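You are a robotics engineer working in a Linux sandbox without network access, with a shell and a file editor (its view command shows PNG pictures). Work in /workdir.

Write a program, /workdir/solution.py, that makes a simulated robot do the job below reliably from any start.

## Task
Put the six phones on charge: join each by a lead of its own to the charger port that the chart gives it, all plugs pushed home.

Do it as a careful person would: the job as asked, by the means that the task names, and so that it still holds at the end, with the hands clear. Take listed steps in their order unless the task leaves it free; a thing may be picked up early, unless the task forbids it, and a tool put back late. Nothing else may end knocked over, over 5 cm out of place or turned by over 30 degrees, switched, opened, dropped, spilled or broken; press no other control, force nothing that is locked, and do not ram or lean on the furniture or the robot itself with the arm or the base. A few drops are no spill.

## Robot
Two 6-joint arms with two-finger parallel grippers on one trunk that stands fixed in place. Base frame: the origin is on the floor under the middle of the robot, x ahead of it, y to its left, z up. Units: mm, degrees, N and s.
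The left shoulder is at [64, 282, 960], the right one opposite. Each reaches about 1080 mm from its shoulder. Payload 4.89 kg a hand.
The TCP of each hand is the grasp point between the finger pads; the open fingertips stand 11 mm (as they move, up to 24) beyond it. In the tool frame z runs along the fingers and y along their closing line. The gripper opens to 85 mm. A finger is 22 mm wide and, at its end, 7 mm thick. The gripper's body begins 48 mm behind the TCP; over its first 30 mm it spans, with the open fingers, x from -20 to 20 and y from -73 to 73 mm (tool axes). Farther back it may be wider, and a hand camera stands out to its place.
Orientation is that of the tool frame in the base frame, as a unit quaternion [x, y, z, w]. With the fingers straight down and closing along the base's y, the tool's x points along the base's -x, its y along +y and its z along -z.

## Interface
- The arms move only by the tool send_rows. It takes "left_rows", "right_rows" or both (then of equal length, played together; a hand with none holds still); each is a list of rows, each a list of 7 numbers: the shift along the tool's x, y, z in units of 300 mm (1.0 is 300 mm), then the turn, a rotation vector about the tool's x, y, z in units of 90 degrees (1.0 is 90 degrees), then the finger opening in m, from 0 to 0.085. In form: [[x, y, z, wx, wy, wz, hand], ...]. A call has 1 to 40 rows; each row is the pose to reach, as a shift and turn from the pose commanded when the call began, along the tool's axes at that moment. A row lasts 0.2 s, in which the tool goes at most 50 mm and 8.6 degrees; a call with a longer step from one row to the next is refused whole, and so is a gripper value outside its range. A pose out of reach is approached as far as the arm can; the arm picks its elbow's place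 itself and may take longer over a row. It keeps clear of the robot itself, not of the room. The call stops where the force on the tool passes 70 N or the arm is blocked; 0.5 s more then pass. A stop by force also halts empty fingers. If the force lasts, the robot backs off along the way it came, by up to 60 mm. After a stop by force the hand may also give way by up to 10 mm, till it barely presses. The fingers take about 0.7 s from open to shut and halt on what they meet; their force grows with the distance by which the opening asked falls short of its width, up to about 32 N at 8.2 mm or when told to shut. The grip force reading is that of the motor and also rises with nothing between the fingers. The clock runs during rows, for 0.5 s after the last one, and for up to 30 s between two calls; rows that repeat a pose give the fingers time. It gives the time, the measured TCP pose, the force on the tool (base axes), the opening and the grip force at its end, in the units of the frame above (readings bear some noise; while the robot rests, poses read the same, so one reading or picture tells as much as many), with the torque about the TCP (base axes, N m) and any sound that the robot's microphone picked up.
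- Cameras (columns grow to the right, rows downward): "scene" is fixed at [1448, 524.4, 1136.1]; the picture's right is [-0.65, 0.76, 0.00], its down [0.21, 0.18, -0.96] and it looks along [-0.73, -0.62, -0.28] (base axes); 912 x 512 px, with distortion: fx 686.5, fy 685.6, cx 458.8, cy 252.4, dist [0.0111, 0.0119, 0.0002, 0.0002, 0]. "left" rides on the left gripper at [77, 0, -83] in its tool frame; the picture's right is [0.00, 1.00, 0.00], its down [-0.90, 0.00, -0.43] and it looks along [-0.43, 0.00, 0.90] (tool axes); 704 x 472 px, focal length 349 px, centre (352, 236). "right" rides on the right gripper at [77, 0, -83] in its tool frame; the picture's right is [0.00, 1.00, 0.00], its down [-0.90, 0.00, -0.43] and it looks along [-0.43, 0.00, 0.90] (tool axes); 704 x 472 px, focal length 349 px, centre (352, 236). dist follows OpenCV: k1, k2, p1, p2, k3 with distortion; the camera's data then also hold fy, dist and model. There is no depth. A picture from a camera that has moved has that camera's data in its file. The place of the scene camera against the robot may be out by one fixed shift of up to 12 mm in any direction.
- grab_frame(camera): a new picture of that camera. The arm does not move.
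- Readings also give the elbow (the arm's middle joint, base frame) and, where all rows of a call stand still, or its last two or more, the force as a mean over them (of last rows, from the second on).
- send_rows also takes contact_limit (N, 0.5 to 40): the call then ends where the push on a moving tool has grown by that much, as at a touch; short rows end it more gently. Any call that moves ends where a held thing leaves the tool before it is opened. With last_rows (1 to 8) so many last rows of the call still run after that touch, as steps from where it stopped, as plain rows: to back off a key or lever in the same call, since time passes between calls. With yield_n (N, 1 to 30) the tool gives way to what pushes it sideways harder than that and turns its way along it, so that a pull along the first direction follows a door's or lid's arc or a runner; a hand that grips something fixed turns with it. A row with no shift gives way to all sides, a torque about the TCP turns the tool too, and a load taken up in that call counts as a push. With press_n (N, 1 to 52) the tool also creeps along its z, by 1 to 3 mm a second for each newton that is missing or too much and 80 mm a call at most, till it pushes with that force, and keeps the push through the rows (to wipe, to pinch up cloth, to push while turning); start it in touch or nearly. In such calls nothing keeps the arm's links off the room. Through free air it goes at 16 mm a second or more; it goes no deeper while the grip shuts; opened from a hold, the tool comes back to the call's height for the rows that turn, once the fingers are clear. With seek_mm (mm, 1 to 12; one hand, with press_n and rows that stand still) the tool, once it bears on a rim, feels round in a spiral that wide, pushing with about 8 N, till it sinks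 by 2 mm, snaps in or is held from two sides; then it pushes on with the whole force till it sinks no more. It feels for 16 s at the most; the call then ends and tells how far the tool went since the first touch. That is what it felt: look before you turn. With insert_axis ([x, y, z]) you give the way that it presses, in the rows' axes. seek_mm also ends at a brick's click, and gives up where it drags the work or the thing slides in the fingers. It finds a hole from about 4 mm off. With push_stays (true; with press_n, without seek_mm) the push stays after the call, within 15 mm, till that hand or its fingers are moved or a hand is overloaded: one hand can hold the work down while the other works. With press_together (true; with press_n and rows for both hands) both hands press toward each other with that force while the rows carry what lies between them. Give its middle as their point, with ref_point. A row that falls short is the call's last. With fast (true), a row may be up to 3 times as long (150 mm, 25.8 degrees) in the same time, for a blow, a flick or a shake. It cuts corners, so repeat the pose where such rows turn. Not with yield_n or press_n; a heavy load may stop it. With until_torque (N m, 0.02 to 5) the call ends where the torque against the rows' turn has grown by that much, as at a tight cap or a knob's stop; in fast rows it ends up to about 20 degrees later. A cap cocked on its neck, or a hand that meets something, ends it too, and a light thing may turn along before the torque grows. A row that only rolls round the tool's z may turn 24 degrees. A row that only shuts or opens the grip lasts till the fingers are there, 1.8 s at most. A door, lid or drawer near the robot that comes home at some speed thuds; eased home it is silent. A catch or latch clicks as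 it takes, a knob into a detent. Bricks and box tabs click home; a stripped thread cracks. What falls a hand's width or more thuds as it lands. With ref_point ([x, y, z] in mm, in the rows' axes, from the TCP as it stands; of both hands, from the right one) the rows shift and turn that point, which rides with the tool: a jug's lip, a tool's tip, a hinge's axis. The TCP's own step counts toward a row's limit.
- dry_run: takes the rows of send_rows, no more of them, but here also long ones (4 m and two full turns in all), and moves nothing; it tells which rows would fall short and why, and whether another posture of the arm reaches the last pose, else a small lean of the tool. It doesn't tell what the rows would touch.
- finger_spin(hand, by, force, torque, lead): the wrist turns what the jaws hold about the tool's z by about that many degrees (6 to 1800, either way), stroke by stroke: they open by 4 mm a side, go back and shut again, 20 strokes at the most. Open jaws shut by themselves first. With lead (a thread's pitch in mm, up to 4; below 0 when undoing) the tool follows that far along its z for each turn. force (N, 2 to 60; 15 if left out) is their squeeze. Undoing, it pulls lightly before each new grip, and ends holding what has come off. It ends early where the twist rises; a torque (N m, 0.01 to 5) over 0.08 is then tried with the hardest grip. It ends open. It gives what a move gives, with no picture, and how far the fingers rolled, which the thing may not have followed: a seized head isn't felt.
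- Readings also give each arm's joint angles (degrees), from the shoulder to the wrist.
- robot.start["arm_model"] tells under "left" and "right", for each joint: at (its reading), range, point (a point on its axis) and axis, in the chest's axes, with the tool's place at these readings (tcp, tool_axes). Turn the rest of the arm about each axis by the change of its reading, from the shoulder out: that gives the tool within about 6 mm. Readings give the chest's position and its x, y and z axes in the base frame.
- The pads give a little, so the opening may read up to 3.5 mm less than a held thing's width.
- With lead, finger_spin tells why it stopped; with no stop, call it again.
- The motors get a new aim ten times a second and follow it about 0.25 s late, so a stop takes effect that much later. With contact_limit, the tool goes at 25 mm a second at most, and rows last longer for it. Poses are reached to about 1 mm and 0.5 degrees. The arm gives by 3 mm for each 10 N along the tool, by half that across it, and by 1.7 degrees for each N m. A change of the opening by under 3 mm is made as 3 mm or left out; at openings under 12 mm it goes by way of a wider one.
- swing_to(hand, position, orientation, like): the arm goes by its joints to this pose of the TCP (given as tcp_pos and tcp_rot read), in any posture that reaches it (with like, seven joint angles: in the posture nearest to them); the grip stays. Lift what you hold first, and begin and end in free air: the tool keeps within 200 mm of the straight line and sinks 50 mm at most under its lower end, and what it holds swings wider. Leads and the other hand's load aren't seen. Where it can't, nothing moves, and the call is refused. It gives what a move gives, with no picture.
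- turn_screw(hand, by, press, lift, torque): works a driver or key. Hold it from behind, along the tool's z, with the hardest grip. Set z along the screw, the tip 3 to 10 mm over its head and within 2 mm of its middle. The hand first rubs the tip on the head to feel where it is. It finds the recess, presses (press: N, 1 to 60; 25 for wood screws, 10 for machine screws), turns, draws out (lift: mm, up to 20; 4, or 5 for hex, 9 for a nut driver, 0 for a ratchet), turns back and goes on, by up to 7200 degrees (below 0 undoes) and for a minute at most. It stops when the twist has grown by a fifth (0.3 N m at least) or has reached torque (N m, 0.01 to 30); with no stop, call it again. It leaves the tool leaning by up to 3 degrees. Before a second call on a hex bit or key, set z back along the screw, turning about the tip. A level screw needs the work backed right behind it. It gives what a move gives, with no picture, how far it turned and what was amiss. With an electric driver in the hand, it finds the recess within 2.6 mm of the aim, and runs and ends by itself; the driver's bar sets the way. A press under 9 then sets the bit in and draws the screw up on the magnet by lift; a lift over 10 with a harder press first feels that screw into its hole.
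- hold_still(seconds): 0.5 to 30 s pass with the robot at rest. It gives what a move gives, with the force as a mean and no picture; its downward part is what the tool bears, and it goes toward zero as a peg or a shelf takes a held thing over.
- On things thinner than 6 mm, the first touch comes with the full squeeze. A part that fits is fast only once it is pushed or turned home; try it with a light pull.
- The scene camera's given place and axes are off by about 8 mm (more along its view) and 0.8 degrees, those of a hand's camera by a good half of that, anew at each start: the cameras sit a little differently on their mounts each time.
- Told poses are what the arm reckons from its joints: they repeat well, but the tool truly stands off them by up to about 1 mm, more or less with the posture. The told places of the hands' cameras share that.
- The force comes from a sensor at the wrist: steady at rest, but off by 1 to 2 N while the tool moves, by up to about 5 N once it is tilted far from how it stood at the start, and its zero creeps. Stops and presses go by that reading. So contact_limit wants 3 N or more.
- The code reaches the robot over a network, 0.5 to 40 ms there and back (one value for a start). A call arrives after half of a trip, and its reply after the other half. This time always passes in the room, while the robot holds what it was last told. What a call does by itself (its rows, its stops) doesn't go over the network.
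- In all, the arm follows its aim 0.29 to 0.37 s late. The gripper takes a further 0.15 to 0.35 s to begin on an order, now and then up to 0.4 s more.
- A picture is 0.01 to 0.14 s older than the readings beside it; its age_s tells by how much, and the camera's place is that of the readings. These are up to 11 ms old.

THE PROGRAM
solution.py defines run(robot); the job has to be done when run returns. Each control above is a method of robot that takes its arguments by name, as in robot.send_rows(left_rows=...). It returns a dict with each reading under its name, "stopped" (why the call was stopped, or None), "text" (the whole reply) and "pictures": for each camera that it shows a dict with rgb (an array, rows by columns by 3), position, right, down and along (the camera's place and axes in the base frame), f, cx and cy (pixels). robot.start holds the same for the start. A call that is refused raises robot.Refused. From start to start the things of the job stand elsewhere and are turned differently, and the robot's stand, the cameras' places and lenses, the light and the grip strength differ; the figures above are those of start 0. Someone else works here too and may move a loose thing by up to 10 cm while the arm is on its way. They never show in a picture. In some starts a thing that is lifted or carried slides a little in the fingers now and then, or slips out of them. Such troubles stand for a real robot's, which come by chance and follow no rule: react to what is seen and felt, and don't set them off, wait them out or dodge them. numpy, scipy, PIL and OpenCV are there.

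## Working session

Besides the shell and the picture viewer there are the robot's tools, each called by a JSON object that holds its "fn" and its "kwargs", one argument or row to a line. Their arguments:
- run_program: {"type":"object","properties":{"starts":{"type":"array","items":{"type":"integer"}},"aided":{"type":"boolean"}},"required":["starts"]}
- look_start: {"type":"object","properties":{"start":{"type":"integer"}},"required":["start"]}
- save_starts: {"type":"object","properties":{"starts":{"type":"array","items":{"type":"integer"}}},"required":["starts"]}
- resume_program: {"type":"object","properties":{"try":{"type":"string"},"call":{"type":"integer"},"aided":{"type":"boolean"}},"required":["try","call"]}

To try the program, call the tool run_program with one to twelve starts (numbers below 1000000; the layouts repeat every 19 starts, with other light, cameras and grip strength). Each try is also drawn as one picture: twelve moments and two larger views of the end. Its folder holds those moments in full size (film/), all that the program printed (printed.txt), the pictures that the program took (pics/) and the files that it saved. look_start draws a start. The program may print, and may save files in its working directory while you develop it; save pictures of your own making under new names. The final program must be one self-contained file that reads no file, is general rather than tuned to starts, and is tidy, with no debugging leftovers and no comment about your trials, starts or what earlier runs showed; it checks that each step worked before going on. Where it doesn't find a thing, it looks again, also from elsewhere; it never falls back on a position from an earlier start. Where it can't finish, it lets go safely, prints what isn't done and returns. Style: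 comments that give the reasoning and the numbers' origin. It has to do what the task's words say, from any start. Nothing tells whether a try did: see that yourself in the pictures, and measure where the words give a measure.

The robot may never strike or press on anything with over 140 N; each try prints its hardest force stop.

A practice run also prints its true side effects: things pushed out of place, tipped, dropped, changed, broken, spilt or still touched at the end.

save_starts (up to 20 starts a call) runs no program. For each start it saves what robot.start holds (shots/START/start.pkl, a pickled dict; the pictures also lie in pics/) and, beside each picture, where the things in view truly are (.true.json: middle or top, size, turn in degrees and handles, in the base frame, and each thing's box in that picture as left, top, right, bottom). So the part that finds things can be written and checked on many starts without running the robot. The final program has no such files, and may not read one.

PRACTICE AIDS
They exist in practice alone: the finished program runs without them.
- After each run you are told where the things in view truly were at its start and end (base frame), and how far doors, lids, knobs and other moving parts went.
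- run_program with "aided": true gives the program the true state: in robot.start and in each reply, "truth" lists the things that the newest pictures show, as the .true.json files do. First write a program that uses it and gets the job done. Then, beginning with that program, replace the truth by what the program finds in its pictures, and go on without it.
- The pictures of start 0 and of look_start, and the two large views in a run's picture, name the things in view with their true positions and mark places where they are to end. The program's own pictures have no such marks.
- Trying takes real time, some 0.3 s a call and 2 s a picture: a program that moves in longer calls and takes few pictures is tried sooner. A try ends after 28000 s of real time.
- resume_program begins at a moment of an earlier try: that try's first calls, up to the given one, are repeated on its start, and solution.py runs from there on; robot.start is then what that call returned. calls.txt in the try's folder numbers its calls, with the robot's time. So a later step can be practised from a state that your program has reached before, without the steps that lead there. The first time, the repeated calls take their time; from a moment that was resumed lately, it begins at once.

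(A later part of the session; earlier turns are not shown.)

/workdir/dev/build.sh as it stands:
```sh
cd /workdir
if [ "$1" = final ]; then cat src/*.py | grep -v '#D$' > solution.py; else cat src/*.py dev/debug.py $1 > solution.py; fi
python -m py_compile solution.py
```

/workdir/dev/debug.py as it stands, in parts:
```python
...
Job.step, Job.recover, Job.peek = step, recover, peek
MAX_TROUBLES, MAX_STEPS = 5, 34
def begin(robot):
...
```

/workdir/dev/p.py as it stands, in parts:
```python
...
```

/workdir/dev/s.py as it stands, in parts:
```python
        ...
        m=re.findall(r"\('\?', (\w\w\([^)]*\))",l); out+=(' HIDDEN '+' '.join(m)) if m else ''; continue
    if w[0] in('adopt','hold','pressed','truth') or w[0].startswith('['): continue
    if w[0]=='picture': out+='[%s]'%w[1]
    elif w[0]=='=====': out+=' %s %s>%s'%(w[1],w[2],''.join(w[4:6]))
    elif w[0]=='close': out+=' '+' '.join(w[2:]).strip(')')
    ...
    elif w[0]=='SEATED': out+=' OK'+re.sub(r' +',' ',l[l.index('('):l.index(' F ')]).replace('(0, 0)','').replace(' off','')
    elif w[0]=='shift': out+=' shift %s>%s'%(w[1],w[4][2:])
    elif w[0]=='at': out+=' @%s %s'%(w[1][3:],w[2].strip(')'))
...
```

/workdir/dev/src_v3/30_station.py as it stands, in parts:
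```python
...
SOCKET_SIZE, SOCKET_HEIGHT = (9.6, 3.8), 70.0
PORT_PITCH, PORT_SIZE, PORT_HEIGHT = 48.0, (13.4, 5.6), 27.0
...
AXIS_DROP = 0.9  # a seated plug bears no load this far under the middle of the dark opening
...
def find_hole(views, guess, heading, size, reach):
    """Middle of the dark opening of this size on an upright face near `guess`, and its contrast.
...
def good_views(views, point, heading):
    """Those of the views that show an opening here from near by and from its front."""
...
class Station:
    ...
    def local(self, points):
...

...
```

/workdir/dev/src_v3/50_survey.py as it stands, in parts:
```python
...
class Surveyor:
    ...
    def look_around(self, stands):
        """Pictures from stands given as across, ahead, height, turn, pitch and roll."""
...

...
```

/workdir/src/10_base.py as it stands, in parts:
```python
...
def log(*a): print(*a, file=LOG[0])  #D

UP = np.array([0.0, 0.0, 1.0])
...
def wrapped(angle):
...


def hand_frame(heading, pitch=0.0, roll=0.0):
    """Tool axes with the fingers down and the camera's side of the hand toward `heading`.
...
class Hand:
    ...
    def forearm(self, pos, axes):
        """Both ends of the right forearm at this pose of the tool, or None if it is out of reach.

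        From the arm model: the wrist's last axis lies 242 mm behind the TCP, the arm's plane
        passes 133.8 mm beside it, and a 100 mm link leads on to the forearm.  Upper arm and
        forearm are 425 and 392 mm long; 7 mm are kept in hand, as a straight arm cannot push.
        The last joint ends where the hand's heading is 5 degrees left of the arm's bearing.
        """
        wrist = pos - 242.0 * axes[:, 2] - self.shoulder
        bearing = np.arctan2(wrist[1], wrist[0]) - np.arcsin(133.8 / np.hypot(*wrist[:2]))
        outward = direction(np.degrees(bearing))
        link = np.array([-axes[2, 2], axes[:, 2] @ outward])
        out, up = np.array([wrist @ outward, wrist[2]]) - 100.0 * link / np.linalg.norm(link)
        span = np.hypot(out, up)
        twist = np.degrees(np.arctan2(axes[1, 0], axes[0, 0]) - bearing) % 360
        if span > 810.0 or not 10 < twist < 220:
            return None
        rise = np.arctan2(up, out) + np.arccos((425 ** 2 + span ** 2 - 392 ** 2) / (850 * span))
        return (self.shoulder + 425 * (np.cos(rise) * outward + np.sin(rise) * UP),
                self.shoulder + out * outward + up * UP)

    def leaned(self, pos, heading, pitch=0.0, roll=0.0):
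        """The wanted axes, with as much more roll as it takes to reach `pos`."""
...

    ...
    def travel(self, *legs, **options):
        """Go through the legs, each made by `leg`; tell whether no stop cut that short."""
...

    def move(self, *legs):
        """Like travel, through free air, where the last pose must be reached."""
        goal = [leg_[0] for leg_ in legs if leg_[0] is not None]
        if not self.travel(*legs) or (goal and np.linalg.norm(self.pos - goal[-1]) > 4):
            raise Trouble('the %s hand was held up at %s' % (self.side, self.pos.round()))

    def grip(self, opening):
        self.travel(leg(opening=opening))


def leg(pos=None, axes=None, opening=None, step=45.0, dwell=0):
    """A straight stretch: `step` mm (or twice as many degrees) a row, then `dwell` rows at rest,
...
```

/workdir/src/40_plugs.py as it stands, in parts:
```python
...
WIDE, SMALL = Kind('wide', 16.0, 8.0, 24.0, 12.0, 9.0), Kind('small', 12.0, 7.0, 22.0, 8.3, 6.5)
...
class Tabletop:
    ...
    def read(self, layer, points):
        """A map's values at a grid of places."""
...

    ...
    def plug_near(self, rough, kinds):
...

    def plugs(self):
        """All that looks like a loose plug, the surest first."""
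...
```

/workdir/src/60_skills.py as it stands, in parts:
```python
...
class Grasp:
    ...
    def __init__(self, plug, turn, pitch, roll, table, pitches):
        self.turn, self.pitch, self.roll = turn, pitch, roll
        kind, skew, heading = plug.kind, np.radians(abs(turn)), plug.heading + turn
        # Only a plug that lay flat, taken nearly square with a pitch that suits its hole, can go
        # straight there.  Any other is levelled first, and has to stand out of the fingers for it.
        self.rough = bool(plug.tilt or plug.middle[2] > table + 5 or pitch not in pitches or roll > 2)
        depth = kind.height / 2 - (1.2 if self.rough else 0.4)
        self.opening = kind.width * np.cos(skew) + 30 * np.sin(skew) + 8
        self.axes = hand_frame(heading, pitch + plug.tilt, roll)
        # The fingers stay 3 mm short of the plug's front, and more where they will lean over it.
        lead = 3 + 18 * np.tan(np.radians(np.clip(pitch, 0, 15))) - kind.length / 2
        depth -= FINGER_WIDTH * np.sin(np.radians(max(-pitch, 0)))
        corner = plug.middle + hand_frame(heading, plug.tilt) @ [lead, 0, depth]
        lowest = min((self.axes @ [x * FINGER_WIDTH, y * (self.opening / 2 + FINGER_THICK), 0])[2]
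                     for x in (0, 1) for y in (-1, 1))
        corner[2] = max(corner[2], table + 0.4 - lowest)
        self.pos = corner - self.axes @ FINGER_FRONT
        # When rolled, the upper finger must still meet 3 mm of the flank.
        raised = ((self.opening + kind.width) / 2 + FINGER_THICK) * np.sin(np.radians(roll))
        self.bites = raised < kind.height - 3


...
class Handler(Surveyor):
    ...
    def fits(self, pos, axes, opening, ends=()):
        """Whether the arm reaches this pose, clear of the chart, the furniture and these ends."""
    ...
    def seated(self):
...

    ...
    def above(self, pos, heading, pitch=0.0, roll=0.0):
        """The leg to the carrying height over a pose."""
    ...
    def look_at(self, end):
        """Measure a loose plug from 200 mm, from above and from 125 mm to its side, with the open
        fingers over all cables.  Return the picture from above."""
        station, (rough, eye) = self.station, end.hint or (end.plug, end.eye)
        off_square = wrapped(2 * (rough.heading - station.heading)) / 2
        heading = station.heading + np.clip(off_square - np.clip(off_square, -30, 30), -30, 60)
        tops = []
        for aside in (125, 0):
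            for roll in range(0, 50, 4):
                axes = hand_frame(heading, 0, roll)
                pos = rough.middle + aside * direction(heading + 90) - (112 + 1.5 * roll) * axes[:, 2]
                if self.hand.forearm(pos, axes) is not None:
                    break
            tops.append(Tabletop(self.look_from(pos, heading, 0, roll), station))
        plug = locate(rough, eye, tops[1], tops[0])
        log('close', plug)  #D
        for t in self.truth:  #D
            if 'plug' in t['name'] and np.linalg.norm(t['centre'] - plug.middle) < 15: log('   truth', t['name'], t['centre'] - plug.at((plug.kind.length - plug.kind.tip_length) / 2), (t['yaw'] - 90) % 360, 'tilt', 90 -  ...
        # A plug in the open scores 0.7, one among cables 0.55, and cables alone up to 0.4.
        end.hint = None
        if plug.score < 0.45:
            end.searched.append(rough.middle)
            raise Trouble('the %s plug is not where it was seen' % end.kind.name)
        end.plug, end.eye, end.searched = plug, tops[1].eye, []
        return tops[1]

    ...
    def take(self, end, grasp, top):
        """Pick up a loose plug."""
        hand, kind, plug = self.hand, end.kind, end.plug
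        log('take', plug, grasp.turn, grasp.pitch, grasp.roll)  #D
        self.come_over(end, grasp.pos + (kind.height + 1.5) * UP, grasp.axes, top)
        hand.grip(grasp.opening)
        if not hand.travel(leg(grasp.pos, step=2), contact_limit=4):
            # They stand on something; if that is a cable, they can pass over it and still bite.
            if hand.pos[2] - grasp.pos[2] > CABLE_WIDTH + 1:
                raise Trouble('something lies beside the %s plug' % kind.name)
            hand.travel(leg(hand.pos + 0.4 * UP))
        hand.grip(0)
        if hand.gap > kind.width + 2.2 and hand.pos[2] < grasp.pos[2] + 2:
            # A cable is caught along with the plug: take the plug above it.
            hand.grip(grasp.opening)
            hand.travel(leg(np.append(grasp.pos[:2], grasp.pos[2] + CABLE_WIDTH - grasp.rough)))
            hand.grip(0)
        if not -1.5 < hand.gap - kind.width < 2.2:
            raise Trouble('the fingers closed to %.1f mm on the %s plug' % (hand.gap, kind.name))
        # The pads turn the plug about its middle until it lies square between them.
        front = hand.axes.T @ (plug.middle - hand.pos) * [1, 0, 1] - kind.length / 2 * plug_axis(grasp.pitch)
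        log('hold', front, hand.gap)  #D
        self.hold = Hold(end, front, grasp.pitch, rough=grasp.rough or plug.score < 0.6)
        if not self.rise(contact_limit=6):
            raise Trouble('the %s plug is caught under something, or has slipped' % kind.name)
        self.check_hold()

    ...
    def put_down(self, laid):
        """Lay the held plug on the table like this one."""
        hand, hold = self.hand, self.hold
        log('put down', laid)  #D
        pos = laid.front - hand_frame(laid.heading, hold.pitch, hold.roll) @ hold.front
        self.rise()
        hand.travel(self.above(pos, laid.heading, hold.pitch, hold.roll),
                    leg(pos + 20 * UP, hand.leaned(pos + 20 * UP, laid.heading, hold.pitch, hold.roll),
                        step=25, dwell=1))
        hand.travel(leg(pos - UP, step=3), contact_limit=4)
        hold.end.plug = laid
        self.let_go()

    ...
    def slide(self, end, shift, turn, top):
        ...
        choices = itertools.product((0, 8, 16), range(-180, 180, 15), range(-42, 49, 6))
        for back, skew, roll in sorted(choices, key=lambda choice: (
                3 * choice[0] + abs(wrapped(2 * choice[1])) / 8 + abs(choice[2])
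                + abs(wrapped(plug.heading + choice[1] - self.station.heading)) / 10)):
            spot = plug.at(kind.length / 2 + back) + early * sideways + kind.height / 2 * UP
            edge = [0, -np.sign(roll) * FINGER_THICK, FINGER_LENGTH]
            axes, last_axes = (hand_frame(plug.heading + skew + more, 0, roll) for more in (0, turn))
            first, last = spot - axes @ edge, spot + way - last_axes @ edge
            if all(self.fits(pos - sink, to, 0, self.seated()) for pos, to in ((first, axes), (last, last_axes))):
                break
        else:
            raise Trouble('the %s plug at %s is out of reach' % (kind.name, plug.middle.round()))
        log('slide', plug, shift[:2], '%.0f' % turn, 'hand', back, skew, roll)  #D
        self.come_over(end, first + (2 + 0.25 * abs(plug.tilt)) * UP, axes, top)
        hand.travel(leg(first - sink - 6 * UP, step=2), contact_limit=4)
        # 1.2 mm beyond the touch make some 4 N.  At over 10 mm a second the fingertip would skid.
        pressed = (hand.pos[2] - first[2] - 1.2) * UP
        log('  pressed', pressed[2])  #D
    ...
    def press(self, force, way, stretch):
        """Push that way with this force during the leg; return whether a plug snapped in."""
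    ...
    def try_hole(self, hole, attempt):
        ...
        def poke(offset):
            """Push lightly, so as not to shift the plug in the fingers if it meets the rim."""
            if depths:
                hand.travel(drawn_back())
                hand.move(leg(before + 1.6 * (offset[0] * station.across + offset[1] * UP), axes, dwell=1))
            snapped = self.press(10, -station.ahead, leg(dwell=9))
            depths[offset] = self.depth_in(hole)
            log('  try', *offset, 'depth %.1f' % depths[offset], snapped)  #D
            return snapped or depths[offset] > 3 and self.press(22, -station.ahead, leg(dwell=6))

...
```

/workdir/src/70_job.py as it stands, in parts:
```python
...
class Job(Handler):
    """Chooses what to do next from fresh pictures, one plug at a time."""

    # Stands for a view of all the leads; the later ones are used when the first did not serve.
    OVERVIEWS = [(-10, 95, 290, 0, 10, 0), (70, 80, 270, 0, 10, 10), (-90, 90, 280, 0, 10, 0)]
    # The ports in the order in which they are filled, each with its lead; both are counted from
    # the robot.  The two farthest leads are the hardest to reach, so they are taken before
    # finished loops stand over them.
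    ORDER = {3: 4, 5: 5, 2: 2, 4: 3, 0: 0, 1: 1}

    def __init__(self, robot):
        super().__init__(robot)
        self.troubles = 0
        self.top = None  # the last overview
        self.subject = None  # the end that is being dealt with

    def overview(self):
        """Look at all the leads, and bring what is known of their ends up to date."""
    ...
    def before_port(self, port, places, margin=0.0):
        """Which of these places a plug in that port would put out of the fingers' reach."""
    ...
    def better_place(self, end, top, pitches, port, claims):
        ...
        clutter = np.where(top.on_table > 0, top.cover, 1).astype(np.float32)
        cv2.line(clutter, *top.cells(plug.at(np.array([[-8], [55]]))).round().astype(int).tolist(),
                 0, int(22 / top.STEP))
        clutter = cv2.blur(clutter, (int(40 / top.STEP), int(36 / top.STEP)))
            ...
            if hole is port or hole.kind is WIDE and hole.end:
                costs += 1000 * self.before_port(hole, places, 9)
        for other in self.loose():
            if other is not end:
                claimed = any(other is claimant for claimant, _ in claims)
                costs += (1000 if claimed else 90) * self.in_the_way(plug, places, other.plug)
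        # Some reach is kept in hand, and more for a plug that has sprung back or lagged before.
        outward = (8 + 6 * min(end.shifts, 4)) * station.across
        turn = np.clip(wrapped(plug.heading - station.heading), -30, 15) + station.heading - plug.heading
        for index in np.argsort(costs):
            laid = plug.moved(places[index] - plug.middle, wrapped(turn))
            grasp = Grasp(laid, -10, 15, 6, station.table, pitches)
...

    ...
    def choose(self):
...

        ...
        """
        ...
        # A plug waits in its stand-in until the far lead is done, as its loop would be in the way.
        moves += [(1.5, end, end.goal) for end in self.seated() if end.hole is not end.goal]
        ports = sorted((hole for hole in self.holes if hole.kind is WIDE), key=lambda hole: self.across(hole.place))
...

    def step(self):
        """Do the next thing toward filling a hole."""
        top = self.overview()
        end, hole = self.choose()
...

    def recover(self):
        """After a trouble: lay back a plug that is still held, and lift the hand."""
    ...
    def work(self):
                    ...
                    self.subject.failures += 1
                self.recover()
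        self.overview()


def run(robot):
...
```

```bash
cd /workdir; for s in 0 10; do python dev/s.py 028_start$s; done
```

```text
S21[23] wb(933,-37,96 q0.68)>port3 shift sw(817,-36,92>(814,-17,92[25][27] q0.73 sl0,0,0 e-16
S32[34] wb(933,-37,97 q0.69)>port3[36][38] q0.70 take0,15,4 e-22[46] before level [-0. 0.4 -0.8] 90.0 100 level 25 15 5 1.6 ins[51] [ 0.4 1.2 -0.4] 90.0 91 t3.7 OK [ 0.2 -1.2 -0.4]
S56[58] sb(887,-48,123 q0.68)>phone6[60][62] q0.73 take-5,0,0 e-16 ins[71] [ 0.1 -0. -0.2] 90.0 90 t1.8 t0.4 t1.8 r7.1 OK(-3, 0) [-0. -0.5 -0.2]
S82[84] ww(1011,-23,138 q0.72)>port1[86][88] q0.75 shift ww(1010,-22,137>(909,23,105 sl0,-15,30 e-16
S94[96] ww(961,4,105 q0.60)>port1[98][100] q0.61 take-15,30,8 e-28 STOP:and): the held thing left the tool; the comma TROUBLE the fingers closed to 0.0 mm on the wide plug
S107[109] HIDDEN ww(848,-28,100 q0.69) ww(979,5,115 q0.74)>port1[111][113] q0.73 shift ww(978,6,114>(914,-7,105 sl0,0,30 e16
S119[121] ww(944,-9,96 q0.59)>port1[123][125] q0.59 take-5,15,8 e-28[133] before level [-0.3 -0.8 -0.1] 91.0 95 level 120 15 10 4.1 ins[138] [ 0.4 -0.6 -0. ] 90.0 90 t2.0 t-0.5 t2.3 r8.6 OK(-3, 0) [0.2 0.3 0.1]
S149[151] sw(948,-68,115 q0.66)>phone5[153][155] q0.64 shift sw(947,-66,115>(884,-42,105 sl0,-30,12 e0
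S160[162] sw(947,-67,114 q0.65)>phone5[164][166] q0.65 shift sw(946,-65,114>(884,-42,105 sl0,-30,12 e0 HEARD: pop']
S172[174] HIDDEN sw(884,-42,105 q0.65) sw(884,-42,105 q0.65)>phone5[176][178] q0.50 take0,-20,0 e22 TROUBLE the fingers closed to 16.0 mm on the small plug
S188[190] HIDDEN ww(843,-27,97 q0.59) sw(884,-59,135 q0.50) sw(884,-59,135 q0.50)>phone5[192][194] q0.50 z745.6 t-11.1 take0,-10,0 e22 TROUBLE the fingers closed to 16.0 mm on the small plug
S204[206] HIDDEN sw(881,-57,130 q0.50 z745.6 t-11.1) sw(881,-57,130 q0.50>t-11.1)for[208][210] q0.50 z746.8 t-17.5 shift sw(879,-56,126>17.5) sl0,0,0 e22
S215[217] HIDDEN sw(884,-42,105 q0.50) sw(884,-42,105 q0.50)>phone5[219][221] q0.54 take5,-10,0 e-22 TROUBLE the fingers closed to 16.0 mm on the small plug
S231[233] HIDDEN sw(888,-56,105 q0.54) sw(888,-56,105 q0.54)>phone5[235][237] q0.52 take0,-10,0 e-22 TROUBLE the fingers closed to 16.0 mm on the small plug
S247[249] HIDDEN ww(843,-27,98 q0.64) sw(889,-55,110 q0.52) sw(889,-55,110 q0.52)>phone5[251][253] q0.52 shift sw(890,-56,113>(884,-42,105 sl0,0,0 e-16
S258[260] HIDDEN sw(884,-42,105 q0.52) sw(884,-42,105 q0.52)>phone5[262][264] q0.52 z750.7 t-14.0 take0,5,2 e-16 TROUBLE the fingers closed to 0.0 mm on the small plug[270]

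S21[23] wb(925,-30,106 q0.68)>port3[25][27] q0.71 take0,5,6 e-16[35] before level [-0.3 -0.9 1.1] 90.0 94 level 25 5 0 1.7 ins[40] [-0.8 -1.1 0.7] 90.0 91 t2.8 t0.6 t3.3 OK(-3, 0) [ 0.1 -0.6 0. ]
S51[53] sb(888,-42,119 q0.68)>phone6[55][57] q0.75 take0,0,0 e-16 ins[66] [-0.6 -1.1 0.9] 90.0 90 t-0.2 t-1.5 t-0.8 r5.1 OK(-3, 0) [0.2 1.4 0.1]
S77[79] ww(1015,-20,93 q0.70)>port1[81][83] q0.73 shift ww(1014,-18,92>(945,-37,92 shift sw(976,-21,92>(920,-31,92[85][87] q0.75 sl0,0,24 e-22
S92[94] ww(1015,-19,93 q0.71)>port1 shift sw(917,-32,84>(925,-16,84[96][98] q0.72 sl0,0,12 e16
S103[105] ww(1014,-19,94 q0.71)>port1[107][109] q0.72 shift ww(1014,-18,93>(945,-42,93 sl0,0,36 e-22
S115[117] ww(944,-42,83 q0.72)>port1[119][121] q0.72 shift ww(943,-41,82>(925,-41,82 shift sw(923,-19,88>(900,-26,88[123][125] q0.69 sl0,0,12 e-16
S130[132] ww(944,-42,83 q0.72)>port1[134][136] q0.72 take-5,15,2 e-22 ins[145] [-0.7 -1.8 0.8] 89.0 90 t1.5 t-0.8 t1.5 r8.3 OK(-3, 0) [ 0.4 0.8 -0.4]
S156[158] sw(894,-38,101 q0.76)>phone5[160][162] q0.70 take0,0,0 e-16 ins[171] [-0. -1.3 0.5] 90.0 90 t0.5 t-0.1 t2.1 r6.5 OK(1, 0) [ 1. -0.1 -0.1]
S182[184] HEARD: pop'] ins[191] [-0.6 -1.8 1. ] 90.0 90 t2.1 t-0.4 t1.7 r6.2 OK(-3, 0) [-0.2 0.4 -0.1]
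S202[204] HIDDEN ww(843,4,95 q0.64) wb(772,-28,98 q0.71)>port4[206][208] q0.73 take0,0,0 e22 ins[217] [-0.5 -0. 0.9] 90.0 90 t4.0 OK [ 0.4 -1.2 0. ]
S222[224] HIDDEN ww(843,4,95 q0.64) sb(734,-33,98 q0.67)>phone4[226][228] q0.74 take0,0,0 e16 ins[237] [-0.6 -0.9 0.5] 89.0 90 t1.3 t-1.0 t0.5 r5.7 OK(-3, 0) [ 0.5 0.8 -0.1]
S248[250] HIDDEN ww(843,4,95 q0.64) sw(806,2,94 q0.72) ww(843,4,95 q0.64)>port2[252][254] q0.54 take0,0,0 e-16[262] before level [ 0.2 -2.6 0.8] 89.0 90 level 70 0 0 0.3 ins[267] [-0.2 -2.3 1.2] 90.0 90 t1.0 t-1.2 t1.0 r7.6 OK(-3, 0) [ 0.4 1.3 -0. ]
S278[280] HIDDEN sw(806,2,94 q0.72) sw(806,2,94 q0.72)>phone3[282][284] q0.58 take0,0,0 e-28[292] before level [-0.7 -2.1 0.6] 90.0 90 level -40 0 0 0.5 ins[297] [ 0.2 -2.9 0.8] 90.0 90 t-0.4 t-1.7 t-0.7 r4.7 OK(-3, 0) [0.3 1.8 0.3]
S308[310] ww(699,-9,285 q0.59)>port5[312][314] q0.62 z750.1 t36.2 shift ww(702,-5,295>6.2) sl0,-180,0 e16
S319[321] HIDDEN ww(697,-9,345 q0.62) sw(691,25,316 q0.62) ww(697,-9,345 q0.62)>port5[323][325] q0.59 z746.4 t16.3 shift ww(697,0,299>6.3) sl0,-180,0 e22
S330[332] ww(685,0,305 q0.66)>port5[334][336] q0.74 z746.1 t15.1 shift ww(688,2,309>5.1) sl0,-180,0 e22
S341[343] ww(680,1,312 q0.73)>port5[345][347] q0.78 z746.1 t15.0 shift ww(682,2,316>5.0) sl0,-180,0 e16
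S352[354] ww(673,-1,322 q0.72)>port5[356][358] q0.76 z745.3 t11.3 shift ww(675,0,326>1.3) sl0,-180,0 e16
S363[365] ww(665,3,334 q0.72)>port5[367][369] q0.74 z743.9 t4.3 shift ww(667,3,334>.3) sl0,-180,0 e16
S374[376] ww(665,1,335 q0.72)>port5[378][380] q0.74 shift ww(666,1,335>(655,-9,60 sl0,-180,0 e16
S385[387] ww(656,-4,342 q0.72)>port5[389][391] q0.75 shift ww(658,-4,342>(655,11,60 sl0,-180,0 e16
S396[398] ww(654,0,341 q0.74)>port5[400][402] q0.75 shift ww(656,0,340>(645,11,60 sl0,-180,0 e16
S407[409] ww(649,3,341 q0.74)>port5[411][413] q0.75 shift ww(651,3,341>(660,-9,60 sl0,-180,0 e16
S418[420] ww(650,-3,346 q0.74)>port5[422][424] q0.76 shift ww(652,-3,345>(645,11,60 sl0,-180,0 e16
S429[431] ww(648,2,343 q0.74)>port5[433][435] q0.76 shift ww(650,2,343>(660,-9,60 sl0,-180,0 e16
S440[442] ww(648,-3,347 q0.74)>port5[444][446] q0.76 shift ww(650,-3,346>(655,11,60 sl0,-180,0 e16
S451[453] ww(649,3,341 q0.74)>port5[455][457] q0.75 shift ww(652,2,340>(640,-9,60 sl0,-180,0 e16
S462[464] ww(641,-3,347 q0.72)>port5[466][468] q0.76 shift ww(644,-4,346>(655,-14,60 sl0,-180,0 e16
S473[475] ww(643,-8,352 q0.73)>port5[477][479] q0.76 shift ww(645,-8,351>(655,-19,60 sl0,-180,0 e16
S484[486] ww(642,-13,354 q0.72)>port5[488][490] q0.75 shift ww(644,-13,353>(655,-24,60 sl0,-180,0 e16
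S495[497] ww(641,-16,357 q0.73)>port5[499][501] q0.76 shift ww(643,-17,356>(660,-19,60 sl0,-180,0 e16
S506[508] ww(643,-16,357 q0.74)>port5[510][512] q0.76 shift ww(646,-17,356>(655,-29,60 sl0,-180,0 e16
S517[519] ww(642,-24,2 q0.74)>port5[521][523] q0.75 shift ww(645,-22,2>(660,-24,60 sl0,-180,0 e16
S528[530] ww(643,-22,2 q0.74)>port5[532][534] q0.76 shift ww(646,-20,2>(660,-14,60 sl0,-180,0 e16
S539[540]
```

```bash
cd /workdir && for s in 4 1; do python dev/s.py 028_start$s | sed -E 's/HIDDEN( \w\w\([^)]*\))+ (\w\w\([^)]*\)>)/\2/'; done
```

```text
S21[23] wb(910,-85,58 q0.72)>port3 shift sw(812,-130,98>(804,-117,98[25][27] q0.77 sl0,0,0 e-16
S32[34] wb(910,-85,59 q0.72)>port3[36][38] q0.73 take0,0,0 e-22 ins[47] [ 0.9 -0.5 1.2] 89.0 90 t2.4 t0.3 t2.8 r9.2 OK(-3, 0) [ 0.3 -0.1 -0.1]
S58[60] sb(873,-71,195 q0.72)>phone6[62][64] q0.74 take0,0,0 e-16 ins[73] [-0. -0.8 1.9] 90.0 87 t-0.1 t-1.3 t-0.5 t-1.1 t0.2 r5.2 OK(0, 1) [0.9 1.5 0.6]
S90[92] ww(1058,-180,95 q0.69)>port1[94][96] q0.75 shift ww(1057,-177,94>(974,-143,94 shift sw(1020,-183,95>(949,-142,95[98][100] q0.75 sl0,0,24 e16
S105[107] ww(1058,-180,96 q0.69)>port1[109][111] q0.73 shift ww(1057,-176,95>(950,-57,95 sl0,0,30 e-22
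S117[119] ww(1008,-124,92 q0.66)>port1[121][123] q0.68 take-20,30,2 e-28[131] before level [-0.1 -0.7 -0.8] 90.0 104 level 120 30 15 1.9 ins[136] [-0.2 0.5 1.2] 90.0 91 t2.6 t-0.1 t2.3 r8.9 OK(-3, 0) [ 0.5 0.2 -0.2]
S147[149] sw(983,-147,115 q0.74)>phone5[151][153] q0.76 take0,0,10 e-16 TROUBLE the fingers closed to 0.0 mm on the small plug
S160[162] sw(987,-145,114 q0.75)>phone5[164][166] q0.76 take10,-15,8 e-16 STOP:and): the held thing left the tool; the comma TROUBLE the fingers closed to 0.0 mm on the small plug
S173[175] sw(1003,-143,122 q0.71)>phone5[177][179] q0.77 shift sw(1005,-142,121>(959,-142,105 sl0,0,18 e-16
S184[186] sw(958,-143,100 q0.68)>phone5[188][190] q0.74 take-5,5,4 e-16[198] before level [ 0. -1.8 0.2] 90.0 95 level 120 5 0 0.8 ins[203] [ 0.2 -1.7 1.4] 89.0 90 t-1.0 t-2.1 t-2.1 t-1.3 t-1.8 t-0.4 r4.7 OK(0, -1) [ 0. 1.7 -0.8]
S223[225] HEARD: pop'] ins[232] [ 0.4 -0.7 1.3] 90.0 89 t-0.6 t-2.0 t-0.6 r4.3 OK(-3, 0) [-0.4 2. -0.4]
S243[245] wb(766,-124,89 q0.74)>port4[247][249] q0.74 take0,0,0 e16 ins[258] [0.4 1.1 1.4] 89.0 90 t3.1 OK [-0. -0.9 -0. ]
S263[265] sb(731,-116,79 q0.73)>phone4[267][269] q0.75 take0,0,0 e16 ins[278] [ 0. -0.1 1.4] 90.0 90 t0.8 t0.2 t1.6 r6.9 OK(1, 0) [ 1.6 -0.1 -0.1]
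S289[291] ww(846,-115,101 q0.70)>port2[293][295] q0.58 take0,0,0 e22 TROUBLE something lies beside the wide plug
S301[303] ww(845,-114,101 q0.58)>port2[305][307] q0.52 take0,-20,4 e28 TROUBLE something lies beside the wide plug
S313[315] ww(827,-116,99 q0.52)>port2[317][319] q0.53 z744.0 t6.9 shift ww(826,-119,98>.9) sl0,0,0 e22
S324[326] ww(849,-124,100 q0.70)>port2[328][330] q0.64 take0,0,0 e22 ins[339] [ 0.3 -0.4 1.8] 90.0 90 t2.4 t0.2 t2.6 r9.1 OK(-3, 0) [ 0.3 -0. -0.2]
S350[352] sw(798,-127,63 q0.67)>phone3[354][356] q0.58 take0,0,0 e-28 TROUBLE something lies beside the small plug
S362[364] sw(814,-144,69 q0.73)>phone3[366][368] q0.67 shift sw(813,-143,69>(819,-117,69 sl8,-30,-6 e-16
S373[375] sw(818,-121,74 q0.64)>phone3[377][379] q0.60 take0,0,0 e28[388] before level [-0.2 -1.5 1.1] 89.0 90 level -40 0 0 0.3 ins[393] [ 0.5 -1.3 1.2] 90.0 90 t0.1 t-0.7 t0.6 r5.9 OK(1, 0) [1.2 0.5 0.1]
S404[406] wb(617,-68,110 q0.73)>port6 shift ww(689,-135,81>(704,-136,81[408][410] q0.74 sl0,0,0 e22
S415[417] wb(616,-68,110 q0.74)>port6[419][421] q0.72 take0,0,0 e22 ins[430] t3.7 OK [ 0.2 -1.4 -0.1]
S435[437] sb(581,-90,46 q0.73)>phone2[439][441] q0.73 take0,0,0 e16 ins[450] t2.7 t1.8 t3.1 OK(1, 0) [ 2. -1.2 0.1]
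S461[463] ww(705,-137,83 q0.74)>port5[465][467] q0.76 take0,0,0 e22 ins[476] [0.8 0.7 2. ] 90.0 91 t3.9 OK [ 1. -1.3 -0.3]
S481[483] sw(651,-130,77 q0.68)>phone1[485][487] q0.67 take0,0,0 e16 ins[496] [-0.1 1. 0.7] 90.0 90 t2.1 t1.1 t2.2 t1.0 t1.9 r7.8 OK(-1, 0) [ 2.4 -1.1 -0. ][515]

S21[23] wb(983,-86,81 q0.72)>port3[25][27] q0.73 take-10,20,4 e-22[35] before level [-0.4 -0.7 0.2] 90.0 100 level 25 20 10 1.5 ins[40] [ 0.2 -0.5 0.9] 90.0 91 t2.7 t0.1 t3.6 OK(-3, 0) [-0.2 -0.2 -0.2]
S51[53] sb(942,-104,136 q0.73)>phone6[55][57] q0.76 take0,-20,0 e16[65] before level [ 0.2 -0.6 2.7] 90.0 70 level 40 -20 0 2.2 ins[70] [-0.5 -1.5 -0.2] 90.0 90 t0.2 t-1.3 t0.9 r5.2 OK(-3, 0) [0. 1.4 0. ]
S81[83] ww(988,-26,164 q0.63)>port1[85][87] q0.71 shift ww(988,-25,164>(925,-22,105 sl0,-30,24 e-28
S92[94] ww(935,-22,114 q0.71)>port1[96][98] q0.60 shift ww(964,-27,155>(920,-22,105 sl0,-30,18 e-28
S103[105] ww(957,-29,152 q0.58)>port1[107][109] q0.59 take-10,-25,4 e-28[117] before level [-0.3 -2.7 3.4] 90.0 65 level 120 -25 0 1.9 ins[122] [ 0.3 -2.1 -1.5] 90.0 78 t-1.1 t-1.1 t-1.1 t-1.0 t-1.0 t-1.0 t-1.0 t-1.0 t-1.0 t-1.0[151] failed [ 0.2 -2. -1.9] 90.0 77[155] before level [-0.4 -1.6 -1.8] 90.0 78 level 120 0 0 1.1 ins side-20[160] [-0.6 -1.8 0.5] 90.0 89 t1.7 t-1.6 t2.1 r7.4 OK(-3, 0) [-0.2 1.5 0.3]
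S171[173] sw(990,-81,157 q0.65)>phone5[175][177] q0.77 take5,-20,2 e-16[185] before level [-0.4 -0.7 2.8] 92.0 70 level 115 -20 0 1.8 ins[190] [-0.1 -1.7 0.3] 90.0 90 t1.0 t-1.2 t0.9 r5.5 OK(-3, 0) [-0.6 0.8 -0. ]
S201[203] HIDDEN ww(855,-30,71 q0.66) HEARD: pop'] ins[210] [ 0.2 -1.1 -0.1] 90.0 90 t-0.3 t-1.8 t0.4 r4.9 OK(-3, 0) [-0.9 1.6 0.2]
S221[223] wb(797,-79,58 q0.76)>port4[225][227] q0.76 take0,0,0 e-22 ins[236] [ 0.6 -0.1 0.6] 90.0 90 t3.4 OK [-0.6 -1.1 -0.2]
S241[243] sb(759,-69,84 q0.73)>phone4[245][247] q0.76 take0,0,0 e-16 ins[256] [-0.2 0.7 0.4] 90.0 90 t2.5 t1.0 t1.0 r1.1 r1.0 r1.0 r1.0 r1.1 r0.9 r0.9 r0.8[272] failed [-0.2 0.5 0.9] 90.0 90[276] before level [0.1 0.8 0.4] 90.0 90 level 40 0 0 0.2 ins side20[281] [0.5 0.3 0.6] 90.0 90 t2.3 t1.0 t2.4 r7.5 OK(-3, 0) [-0.9 -1. -0. ]
S292[294] ww(822,-63,81 q0.67)>port2[296][298] q0.63 take0,0,0 e28 ins[308] [ 0.1 -1.4 0.8] 90.0 85 t1.3 t-1.2 t2.0 r3.7 r8.3 OK(-3, 0) [-0.2 2.6 -1.6]
S320[322] sw(788,-77,51 q0.61)>phone3[324][326] q0.60 take0,0,0 e-22[334] before level [-0.1 -2.3 -0. ] 90.0 90 level -40 0 0 0.1 ins[339] [-0.4 -2.7 0.7] 89.0 90 t-1.0 t-2.2 t0.3 r4.3 OK(1, 0) [ 0.7 2.1 -0.2]
S350[352] wb(638,-87,92 q0.72)>port6[354][356] q0.73 take0,0,0 e22 ins[365] t5.3 OK [-0.1 -1.6 -0.1]
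S370[372] sb(602,-91,73 q0.71)>phone2[374][376] q0.75 take0,0,0 e16 ins[385] t3.8 OK [-0.2 -1.7 0.5]
S390[392] ww(718,-55,95 q0.68)>port5[394][396] q0.70 take0,0,0 e22 ins[405] [ 0.5 -0. 0.3] 90.0 90 t4.2 OK [-0.3 -0.2 -0.3]
S410[412] sw(680,-61,92 q0.63)>phone1[414][416] q0.56 take0,0,0 e16[424] before level [0.1 0.1 0.1] 90.0 90 level -85 0 0 -0.1 ins[429] [-0.2 0.6 0.9] 90.0 90 t2.8 t1.4 t2.9 r8.1 OK(-3, 0) [-0.5 -0.9 -0.1][442]
```

```bash
cd /workdir && python dev/p.py 028_start10 204 224 250 280 284 292 297 310 028_start0 84 96 151 174 -c 4 -s 0.55 --crop 60 0 704 400
```

```text
(no output)
```

View /workdir/tmp/m.png

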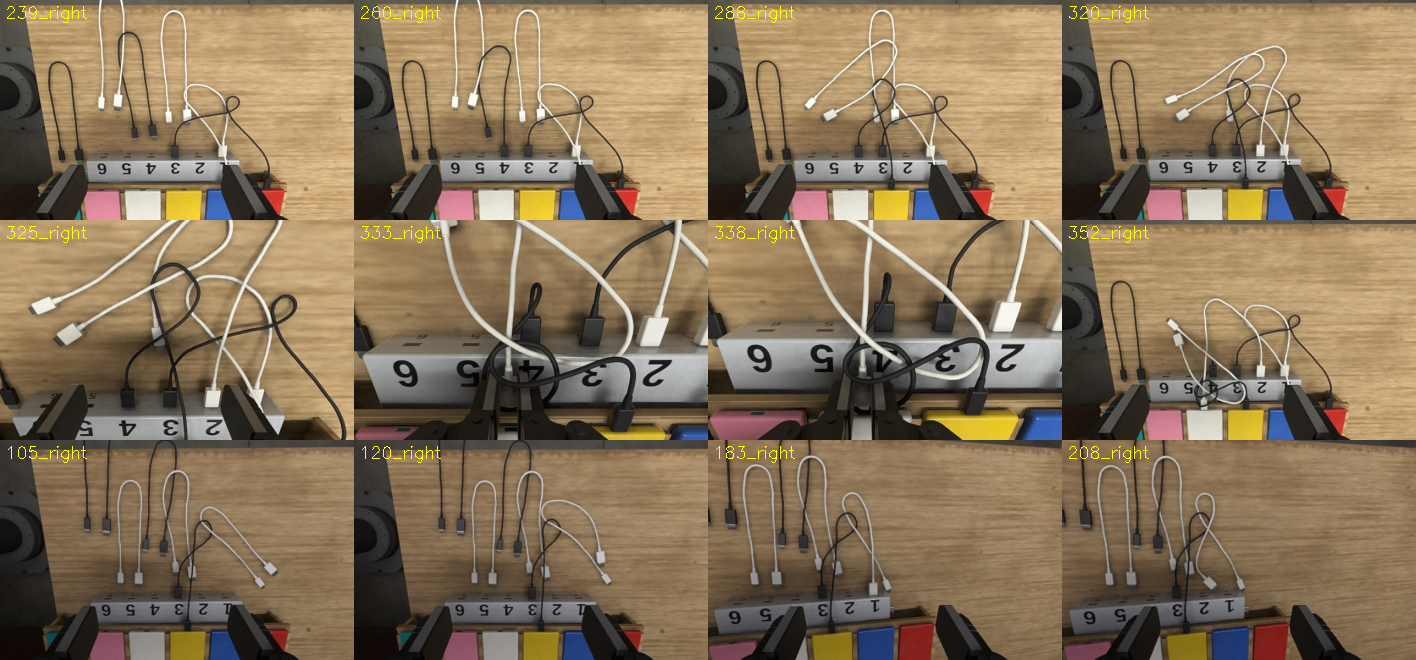

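```bash
cd /workdir
python - <<'E'
def sub(f,a,b):
    s=open(f).read(); assert s.count(a)==1,(f,a,s.count(a)); open(f,'w').write(s.replace(a,b))
def between(f,a,b,new):
    s=open(f).read(); i=s.index(a); j=s.index(b,i); open(f,'w').write(s[:i]+new+s[j:])
B,P,S,K,J='src/10_base.py','src/40_plugs.py','src/50_survey.py','src/60_skills.py','src/70_job.py'
sub(B,"not 10 < twist < 220","not 10 < twist < 350")
sub(B,"The last joint ends where the hand's heading is 5 degrees left of the arm's bearing.","The last joint cannot bring the hand's heading within 5 degrees of the arm's bearing.")
sub(B,'''    def grip(self, opening):''','''    def turn_toward(self, axes):
        """Turn on the spot, so that the short way to these axes does not pass the wrist's limit."""
        outward = self.pos - self.shoulder
        bearing = np.degrees(np.arctan2(outward[1], outward[0]) - np.arcsin(133.8 / np.hypot(*outward[:2])))
        now, then = ((np.degrees(np.arctan2(frame[1, 0], frame[0, 0])) - bearing) % 360
                     for frame in (self.axes, axes))
        if abs(then - now) > 150:
            self.move(leg(self.pos, self.leaned(self.pos, bearing + (now + then) / 2)))

    def grip(self, opening):''')
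sub(B,'''        goal = [leg_[0] for leg_ in legs if leg_[0] is not None]
''','''        goal = [leg_[0] for leg_ in legs if leg_[0] is not None]
        if legs[0][1] is not None and not turning:
            self.turn_toward(legs[0][1])
''')
sub(B,"def move(self, *legs):","def move(self, *legs, turning=False):")
sub(B,"bearing + (now + then) / 2)))","bearing + (now + then) / 2)), turning=True)")
sub(K,"""        hand.travel(self.above(pos, laid.heading, hold.pitch, hold.roll),
""","""        hand.turn_toward(hand_frame(laid.heading))
        hand.travel(self.above(pos, laid.heading, hold.pitch, hold.roll),
""")
sub(K,"corner[2] = max(corner[2], table + 0.4 - lowest)","""# Rolled, the lower finger is set right on the table, as it rises while the grip shuts.
        corner[2] = max(corner[2], table + 0.4 - 0.12 * roll - lowest)""")
sub(K,"""            hand.travel(leg(hand.pos + 0.4 * UP))
""","""            hand.travel(leg(hand.pos + 0.4 * (grasp.roll < 4) * UP))
""")
sub(K,"""        if plug.score < 0.45:
""","""        other = tops[1].plug_near(plug, [WIDE if plug.kind is SMALL else SMALL])
        log('  other %.2f' % other.score) if other.score > plug.score - 0.1 else 0  #D
        if plug.score < max(0.45, other.score - 0.1):
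""")
sub(K,"""            snapped = self.press(10, -station.ahead, leg(dwell=9))
""","""            snapped = self.press(13 if depths else 22, -station.ahead, leg(dwell=9))
""")
sub(K,'''"""Push lightly, so as not to shift the plug in the fingers if it meets the rim."""''','''"""After a miss, push lightly: the rim could shift the plug in the fingers."""''')
sub(K,"return snapped or depths[offset] > 3 and self.press(22, -station.ahead, leg(dwell=6))","return snapped")
sub(K,"""            if all(self.fits(pos - sink, to, 0, self.seated()) for pos, to in ((first, axes), (last, last_axes))):
""","""            if all(self.fits(first + share * (last - first) - sink, hand_frame(plug.heading + skew + share * turn, 0, roll),
                             0, self.seated()) for share in (0, 1, 0.5, 0.25, 0.75)):
""")
sub(J,"ORDER = {3: 4, 5: 5, 2: 2, 4: 3,","ORDER = {4: 3, 3: 4, 5: 5, 2: 2,")
sub(J,"moves += [(1.5, end","moves += [(2.5, end")
sub(J,"""                costs += 1000 * self.before_port(hole, places, 9)
""","""                costs += 1000 * self.before_port(hole, places, 9)
            if hole.kind is WIDE and hole.end:
                # The way there must not cross a seated plug, and had better not cross its cable.
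                here, there = (station.local(where) - station.local(hole.place) for where in (plug.middle, places))
                crossing = here[1] + (there[:, 1] - here[1]) * abs(here[0]) / (abs(here[0] - there[:, 0]) + 1e-6)
                costs += (here[0] * there[:, 0] < 0) * np.where(crossing < 65, 1000, 40)
""")
sub(J,"""        turn = np.clip(wrapped(plug.heading - station.heading), -30, 15) + station.heading - plug.heading
""","""        off_square = wrapped(plug.heading - station.heading)
        turn = np.clip(np.clip(off_square, -30, 15) - off_square, -50, 50)
""")
sub(J,"plug.middle, wrapped(turn))","plug.middle, turn)")
sub(J,'''    def step(self):
        """Do the next thing toward filling a hole."""
''','''    def inspect(self):
        """Look at the holes from the front: where an opening shows again, its plug has come out."""
        station = self.station
        views = self.look_around([(across, -10, 140, 0, -35, 0) for across in (115, 0, -120)])
        for hole in self.holes:
            opening = hole.place + AXIS_DROP * UP
            _, contrast = find_hole(good_views(views, opening, station.heading), opening, station.heading,
                                    PORT_SIZE if hole.kind is WIDE else SOCKET_SIZE, (2, 2, 1))
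            log('  inspect', hole.name[:7], hole.end and 'bw'[int(hole.end.white)], '%.2f' % contrast)  #D
        self.hand.sounds.clear()

    def step(self):
        """Do the next thing toward filling a hole."""
        if any('pop' in sound for sound in self.hand.sounds):
            self.inspect()
''')
sub(J,"""                self.recover()
        self.overview()
""","""                self.recover()
        self.inspect()
        self.overview()
""")
sub('dev/s.py',"if w[0] in('adopt','hold','pressed','truth')","if w[0] in('adopt','hold','pressed','truth','inspect')")
sub('dev/s.py',"""m=re.findall(r"\\('\\?', (\\w\\w\\([^)]*\\))",l); out+=(' HIDDEN '+' '.join(m)) if m else ''; continue""","""hid=re.findall(r"\\('\\?', (\\w\\w\\([^)]*\\))",l); continue""")
sub('dev/s.py',"""elif w[0]=='=====': out+=' %s %s>%s'%(w[1],w[2],''.join(w[4:6]))""","""elif w[0]=='=====': m=re.search(r'===== (.*) for (\\w+) (\\d)',l); out+=' %s%s>%s%s'%('?'*(m[1] in hid),m[1],m[2],m[3])""")
sub('dev/s.py',"""elif w[0]=='shift': out+=' shift %s>%s'%(w[1],w[4][2:])""","""elif w[0]=='shift': out+=' shift %s>%s'%(w[1],l.split(' to ')[1].split()[0][2:])""")
sub('dev/debug.py',"MAX_TROUBLES, MAX_STEPS = 5, 34","MAX_TROUBLES, MAX_STEPS = 6, 30")
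E
sh dev/build.sh
```

```text
(no output)
```

{"fn": "run_program", "kwargs": {
  "starts": [0,10,3,6],
  "aided": true
}}

```text
start 0: the program ran to its end; ended at 503 s after 272 calls; force stops 0; side effects: none; picture: runs/029_start0/film.png
truly, at the start (base frame, mm): white charging lead middle [959.0, 71.0, 743.0]; wide white plug middle [1016.0, -26.0, 744.0], turned -160.0 degrees; small white plug middle [985.0, -38.0, 743.0], turned -156.0 degrees; black charging lead middle [918.0, 75.0, 743.0]; wide black plug middle [933.0, -40.0, 744.0], turned -174.0 degrees; small black plug middle [888.0, -30.0, 743.0], turned 176.0 degrees; white charging lead middle [819.0, 74.0, 743.0]; wide white plug middle [851.0, -33.0, 744.0], turned -174.0 degrees; small white plug middle [817.0, -38.0, 743.0], turned -178.0 degrees; black charging lead middle [786.0, 133.0, 743.0]; wide black plug middle [790.0, 19.0, 745.0], turned 170.0 degrees; small black plug middle [754.0, 27.0, 743.0], turned 171.0 degrees; white charging lead middle [724.0, 67.0, 742.0]; wide white plug middle [737.0, -45.0, 744.0], turned 177.0 degrees; small white plug middle [699.0, -43.0, 743.0], turned 177.0 degrees; black charging lead middle [669.0, 177.0, 741.0]
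truly, at the end (base frame, mm): white charging lead middle [908.0, 34.0, 752.0]; wide white plug middle [916.0, -69.0, 765.0], turned 177.0 degrees; small white plug middle [923.0, -64.0, 773.0], turned 156.0 degrees; black charging lead middle [847.0, 5.0, 769.0]; wide black plug middle [819.0, -71.0, 766.0], turned -180.0 degrees; small black plug middle [833.0, -118.0, 809.0], turned -180.0 degrees; white charging lead middle [798.0, 7.0, 764.0]; wide white plug middle [866.0, -70.0, 765.0], turned -177.0 degrees; small white plug middle [756.0, -118.0, 809.0], turned 180.0 degrees; black charging lead middle [792.0, 106.0, 743.0]; wide black plug middle [765.0, -13.0, 745.0], turned -174.0 degrees; small black plug middle [753.0, 26.0, 743.0], turned 177.0 degrees; white charging lead middle [724.0, 67.0, 742.0]; wide white plug middle [737.0, -45.0, 744.0], turned 177.0 degrees; small white plug middle [699.0, -43.0, 743.0], turned 177.0 degrees; black charging lead middle [669.0, 177.0, 741.0]
ABORT
Not done: ['port 4', 'port 5', 'port 6', 'phone 1 in the rack', 'phone 2 in the rack', 'phone 5 in the rack', 'phone 6 in the rack'] troubles 7 []

start 10: the program ran to its end; ended at 487 s after 277 calls; force stops 0; side effects: ch lead3 is still touched; ch lead4 is still touched; picture: runs/029_start10/film.png
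truly, at the start (base frame, mm): white charging lead middle [993.0, 88.0, 742.0]; wide white plug middle [1015.0, -23.0, 744.0], turned -178.0 degrees; small white plug middle [977.0, -24.0, 743.0], turned -178.0 degrees; black charging lead middle [880.0, 69.0, 742.0]; wide black plug middle [927.0, -34.0, 744.0], turned -165.0 degrees; small black plug middle [890.0, -43.0, 743.0], turned -165.0 degrees; white charging lead middle [818.0, 110.0, 742.0]; wide white plug middle [845.0, 0.0, 744.0], turned -176.0 degrees; small white plug middle [807.0, -2.0, 743.0], turned -176.0 degrees; black charging lead middle [741.0, 76.0, 743.0]; wide black plug middle [775.0, -32.0, 744.0], turned -172.0 degrees; small black plug middle [737.0, -36.0, 743.0], turned -174.0 degrees; white charging lead middle [701.0, 139.0, 742.0]; wide white plug middle [706.0, 30.0, 744.0], turned 170.0 degrees; small white plug middle [673.0, 27.0, 743.0], turned 172.0 degrees; black charging lead middle [596.0, 26.0, 742.0]
truly, at the end (base frame, mm): white charging lead middle [919.0, 42.0, 748.0]; wide white plug middle [915.0, -71.0, 766.0], turned 180.0 degrees; small white plug middle [875.0, -60.0, 743.0], turned 168.0 degrees; black charging lead middle [914.0, -12.0, 769.0]; wide black plug middle [819.0, -71.0, 766.0], turned 180.0 degrees; small black plug middle [989.0, -118.0, 809.0], turned -180.0 degrees; white charging lead middle [789.0, 6.0, 768.0]; wide white plug middle [867.0, -71.0, 766.0], turned -180.0 degrees; small white plug middle [755.0, -118.0, 809.0], turned -180.0 degrees; black charging lead middle [741.0, 76.0, 743.0]; wide black plug middle [775.0, -32.0, 744.0], turned -172.0 degrees; small black plug middle [737.0, -36.0, 743.0], turned -172.0 degrees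; white charging lead middle [698.0, 139.0, 743.0]; wide white plug middle [706.0, 30.0, 744.0], turned 175.0 degrees; small white plug middle [673.0, 27.0, 743.0], turned 172.0 degrees; black charging lead middle [596.0, 26.0, 742.0]
ABORT
Not done: ['port 4', 'port 5', 'port 6', 'phone 1 in the rack', 'phone 2 in the rack', 'phone 4 in the rack', 'phone 5 in the rack'] troubles 7 []

start 3: the program ran to its end; ended at 727 s after 399 calls; force stops 0; side effects: none; picture: runs/029_start3/film.png
truly, at the start (base frame, mm): white charging lead middle [967.0, 76.0, 743.0]; wide white plug middle [1035.0, -13.0, 744.0], turned -155.0 degrees; small white plug middle [1001.0, -32.0, 743.0], turned -153.0 degrees; black charging lead middle [953.0, 125.0, 743.0]; wide black plug middle [927.0, 4.0, 744.0], turned 158.0 degrees; small black plug middle [891.0, 45.0, 743.0], turned 167.0 degrees; white charging lead middle [830.0, 113.0, 742.0]; wide white plug middle [845.0, 1.0, 744.0], turned 178.0 degrees; small white plug middle [807.0, 3.0, 743.0], turned 178.0 degrees; black charging lead middle [737.0, 84.0, 742.0]; wide black plug middle [773.0, -23.0, 744.0], turned -171.0 degrees; small black plug middle [736.0, -28.0, 743.0], turned -171.0 degrees; white charging lead middle [669.0, 100.0, 742.0]; wide white plug middle [700.0, -8.0, 744.0], turned -174.0 degrees; small white plug middle [662.0, -12.0, 743.0], turned -174.0 degrees; black charging lead middle [570.0, 140.0, 741.0]
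truly, at the end (base frame, mm): white charging lead middle [913.0, 43.0, 750.0]; wide white plug middle [915.0, -71.0, 766.0], turned -180.0 degrees; small white plug middle [921.0, -63.0, 743.0], turned -167.0 degrees; black charging lead middle [912.0, -14.0, 766.0]; wide black plug middle [819.0, -70.0, 766.0], turned 180.0 degrees; small black plug middle [990.0, -117.0, 808.0], turned 175.0 degrees; white charging lead middle [828.0, -4.0, 766.0]; wide white plug middle [867.0, -70.0, 766.0], turned 180.0 degrees; small white plug middle [757.0, -118.0, 809.0], turned 179.0 degrees; black charging lead middle [836.0, -3.0, 774.0]; wide black plug middle [771.0, -71.0, 766.0], turned 180.0 degrees; small black plug middle [833.0, -118.0, 809.0], turned -180.0 degrees; white charging lead middle [640.0, 5.0, 766.0]; wide white plug middle [723.0, -70.0, 766.0], turned 180.0 degrees; small white plug middle [600.0, -118.0, 809.0], turned 180.0 degrees; black charging lead middle [644.0, 0.0, 769.0]
ABORT
Not done: ['phone 5 in the rack'] troubles 7 []

start 6: the program ran to its end; ended at 441 s after 236 calls; force stops 0; side effects: ch lead0 c is still touched; picture: runs/029_start6/film.png
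truly, at the start (base frame, mm): white charging lead middle [935.0, 124.0, 741.0]; wide white plug middle [956.0, 13.0, 744.0], turned -179.0 degrees; small white plug middle [918.0, 13.0, 743.0], turned -179.0 degrees; black charging lead middle [939.0, 30.0, 743.0]; wide black plug middle [946.0, -81.0, 744.0], turned 176.0 degrees; small black plug middle [908.0, -78.0, 743.0], turned 176.0 degrees; white charging lead middle [827.0, 74.0, 742.0]; wide white plug middle [836.0, -39.0, 744.0], turned 175.0 degrees; small white plug middle [798.0, -35.0, 743.0], turned 175.0 degrees; black charging lead middle [752.0, 21.0, 742.0]; wide black plug middle [782.0, -88.0, 744.0], turned -175.0 degrees; small black plug middle [744.0, -91.0, 743.0], turned -175.0 degrees; white charging lead middle [667.0, 73.0, 742.0]; wide white plug middle [713.0, -33.0, 744.0], turned -164.0 degrees; small white plug middle [674.0, -36.0, 743.0], turned -169.0 degrees; black charging lead middle [603.0, 123.0, 742.0]
truly, at the end (base frame, mm): white charging lead middle [969.0, -19.0, 772.0]; wide white plug middle [915.0, -121.0, 766.0], turned 180.0 degrees; small white plug middle [885.0, -49.0, 832.0], turned 101.0 degrees; black charging lead middle [917.0, -68.0, 769.0]; wide black plug middle [819.0, -121.0, 766.0], turned 180.0 degrees; small black plug middle [990.0, -168.0, 809.0], turned -180.0 degrees; white charging lead middle [788.0, -44.0, 768.0]; wide white plug middle [867.0, -121.0, 766.0], turned -180.0 degrees; small white plug middle [757.0, -168.0, 809.0], turned 180.0 degrees; black charging lead middle [753.0, 21.0, 742.0]; wide black plug middle [782.0, -88.0, 744.0], turned -175.0 degrees; small black plug middle [744.0, -91.0, 743.0], turned -175.0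 degrees; white charging lead middle [667.0, 73.0, 742.0]; wide white plug middle [713.0, -33.0, 744.0], turned -164.0 degrees; small white plug middle [674.0, -36.0, 743.0], turned -169.0 degrees; black charging lead middle [603.0, 123.0, 742.0]
ABORT
Not done: ['port 4', 'port 5', 'port 6', 'phone 1 in the rack', 'phone 2 in the rack', 'phone 4 in the rack', 'phone 5 in the rack'] troubles 7 []
```

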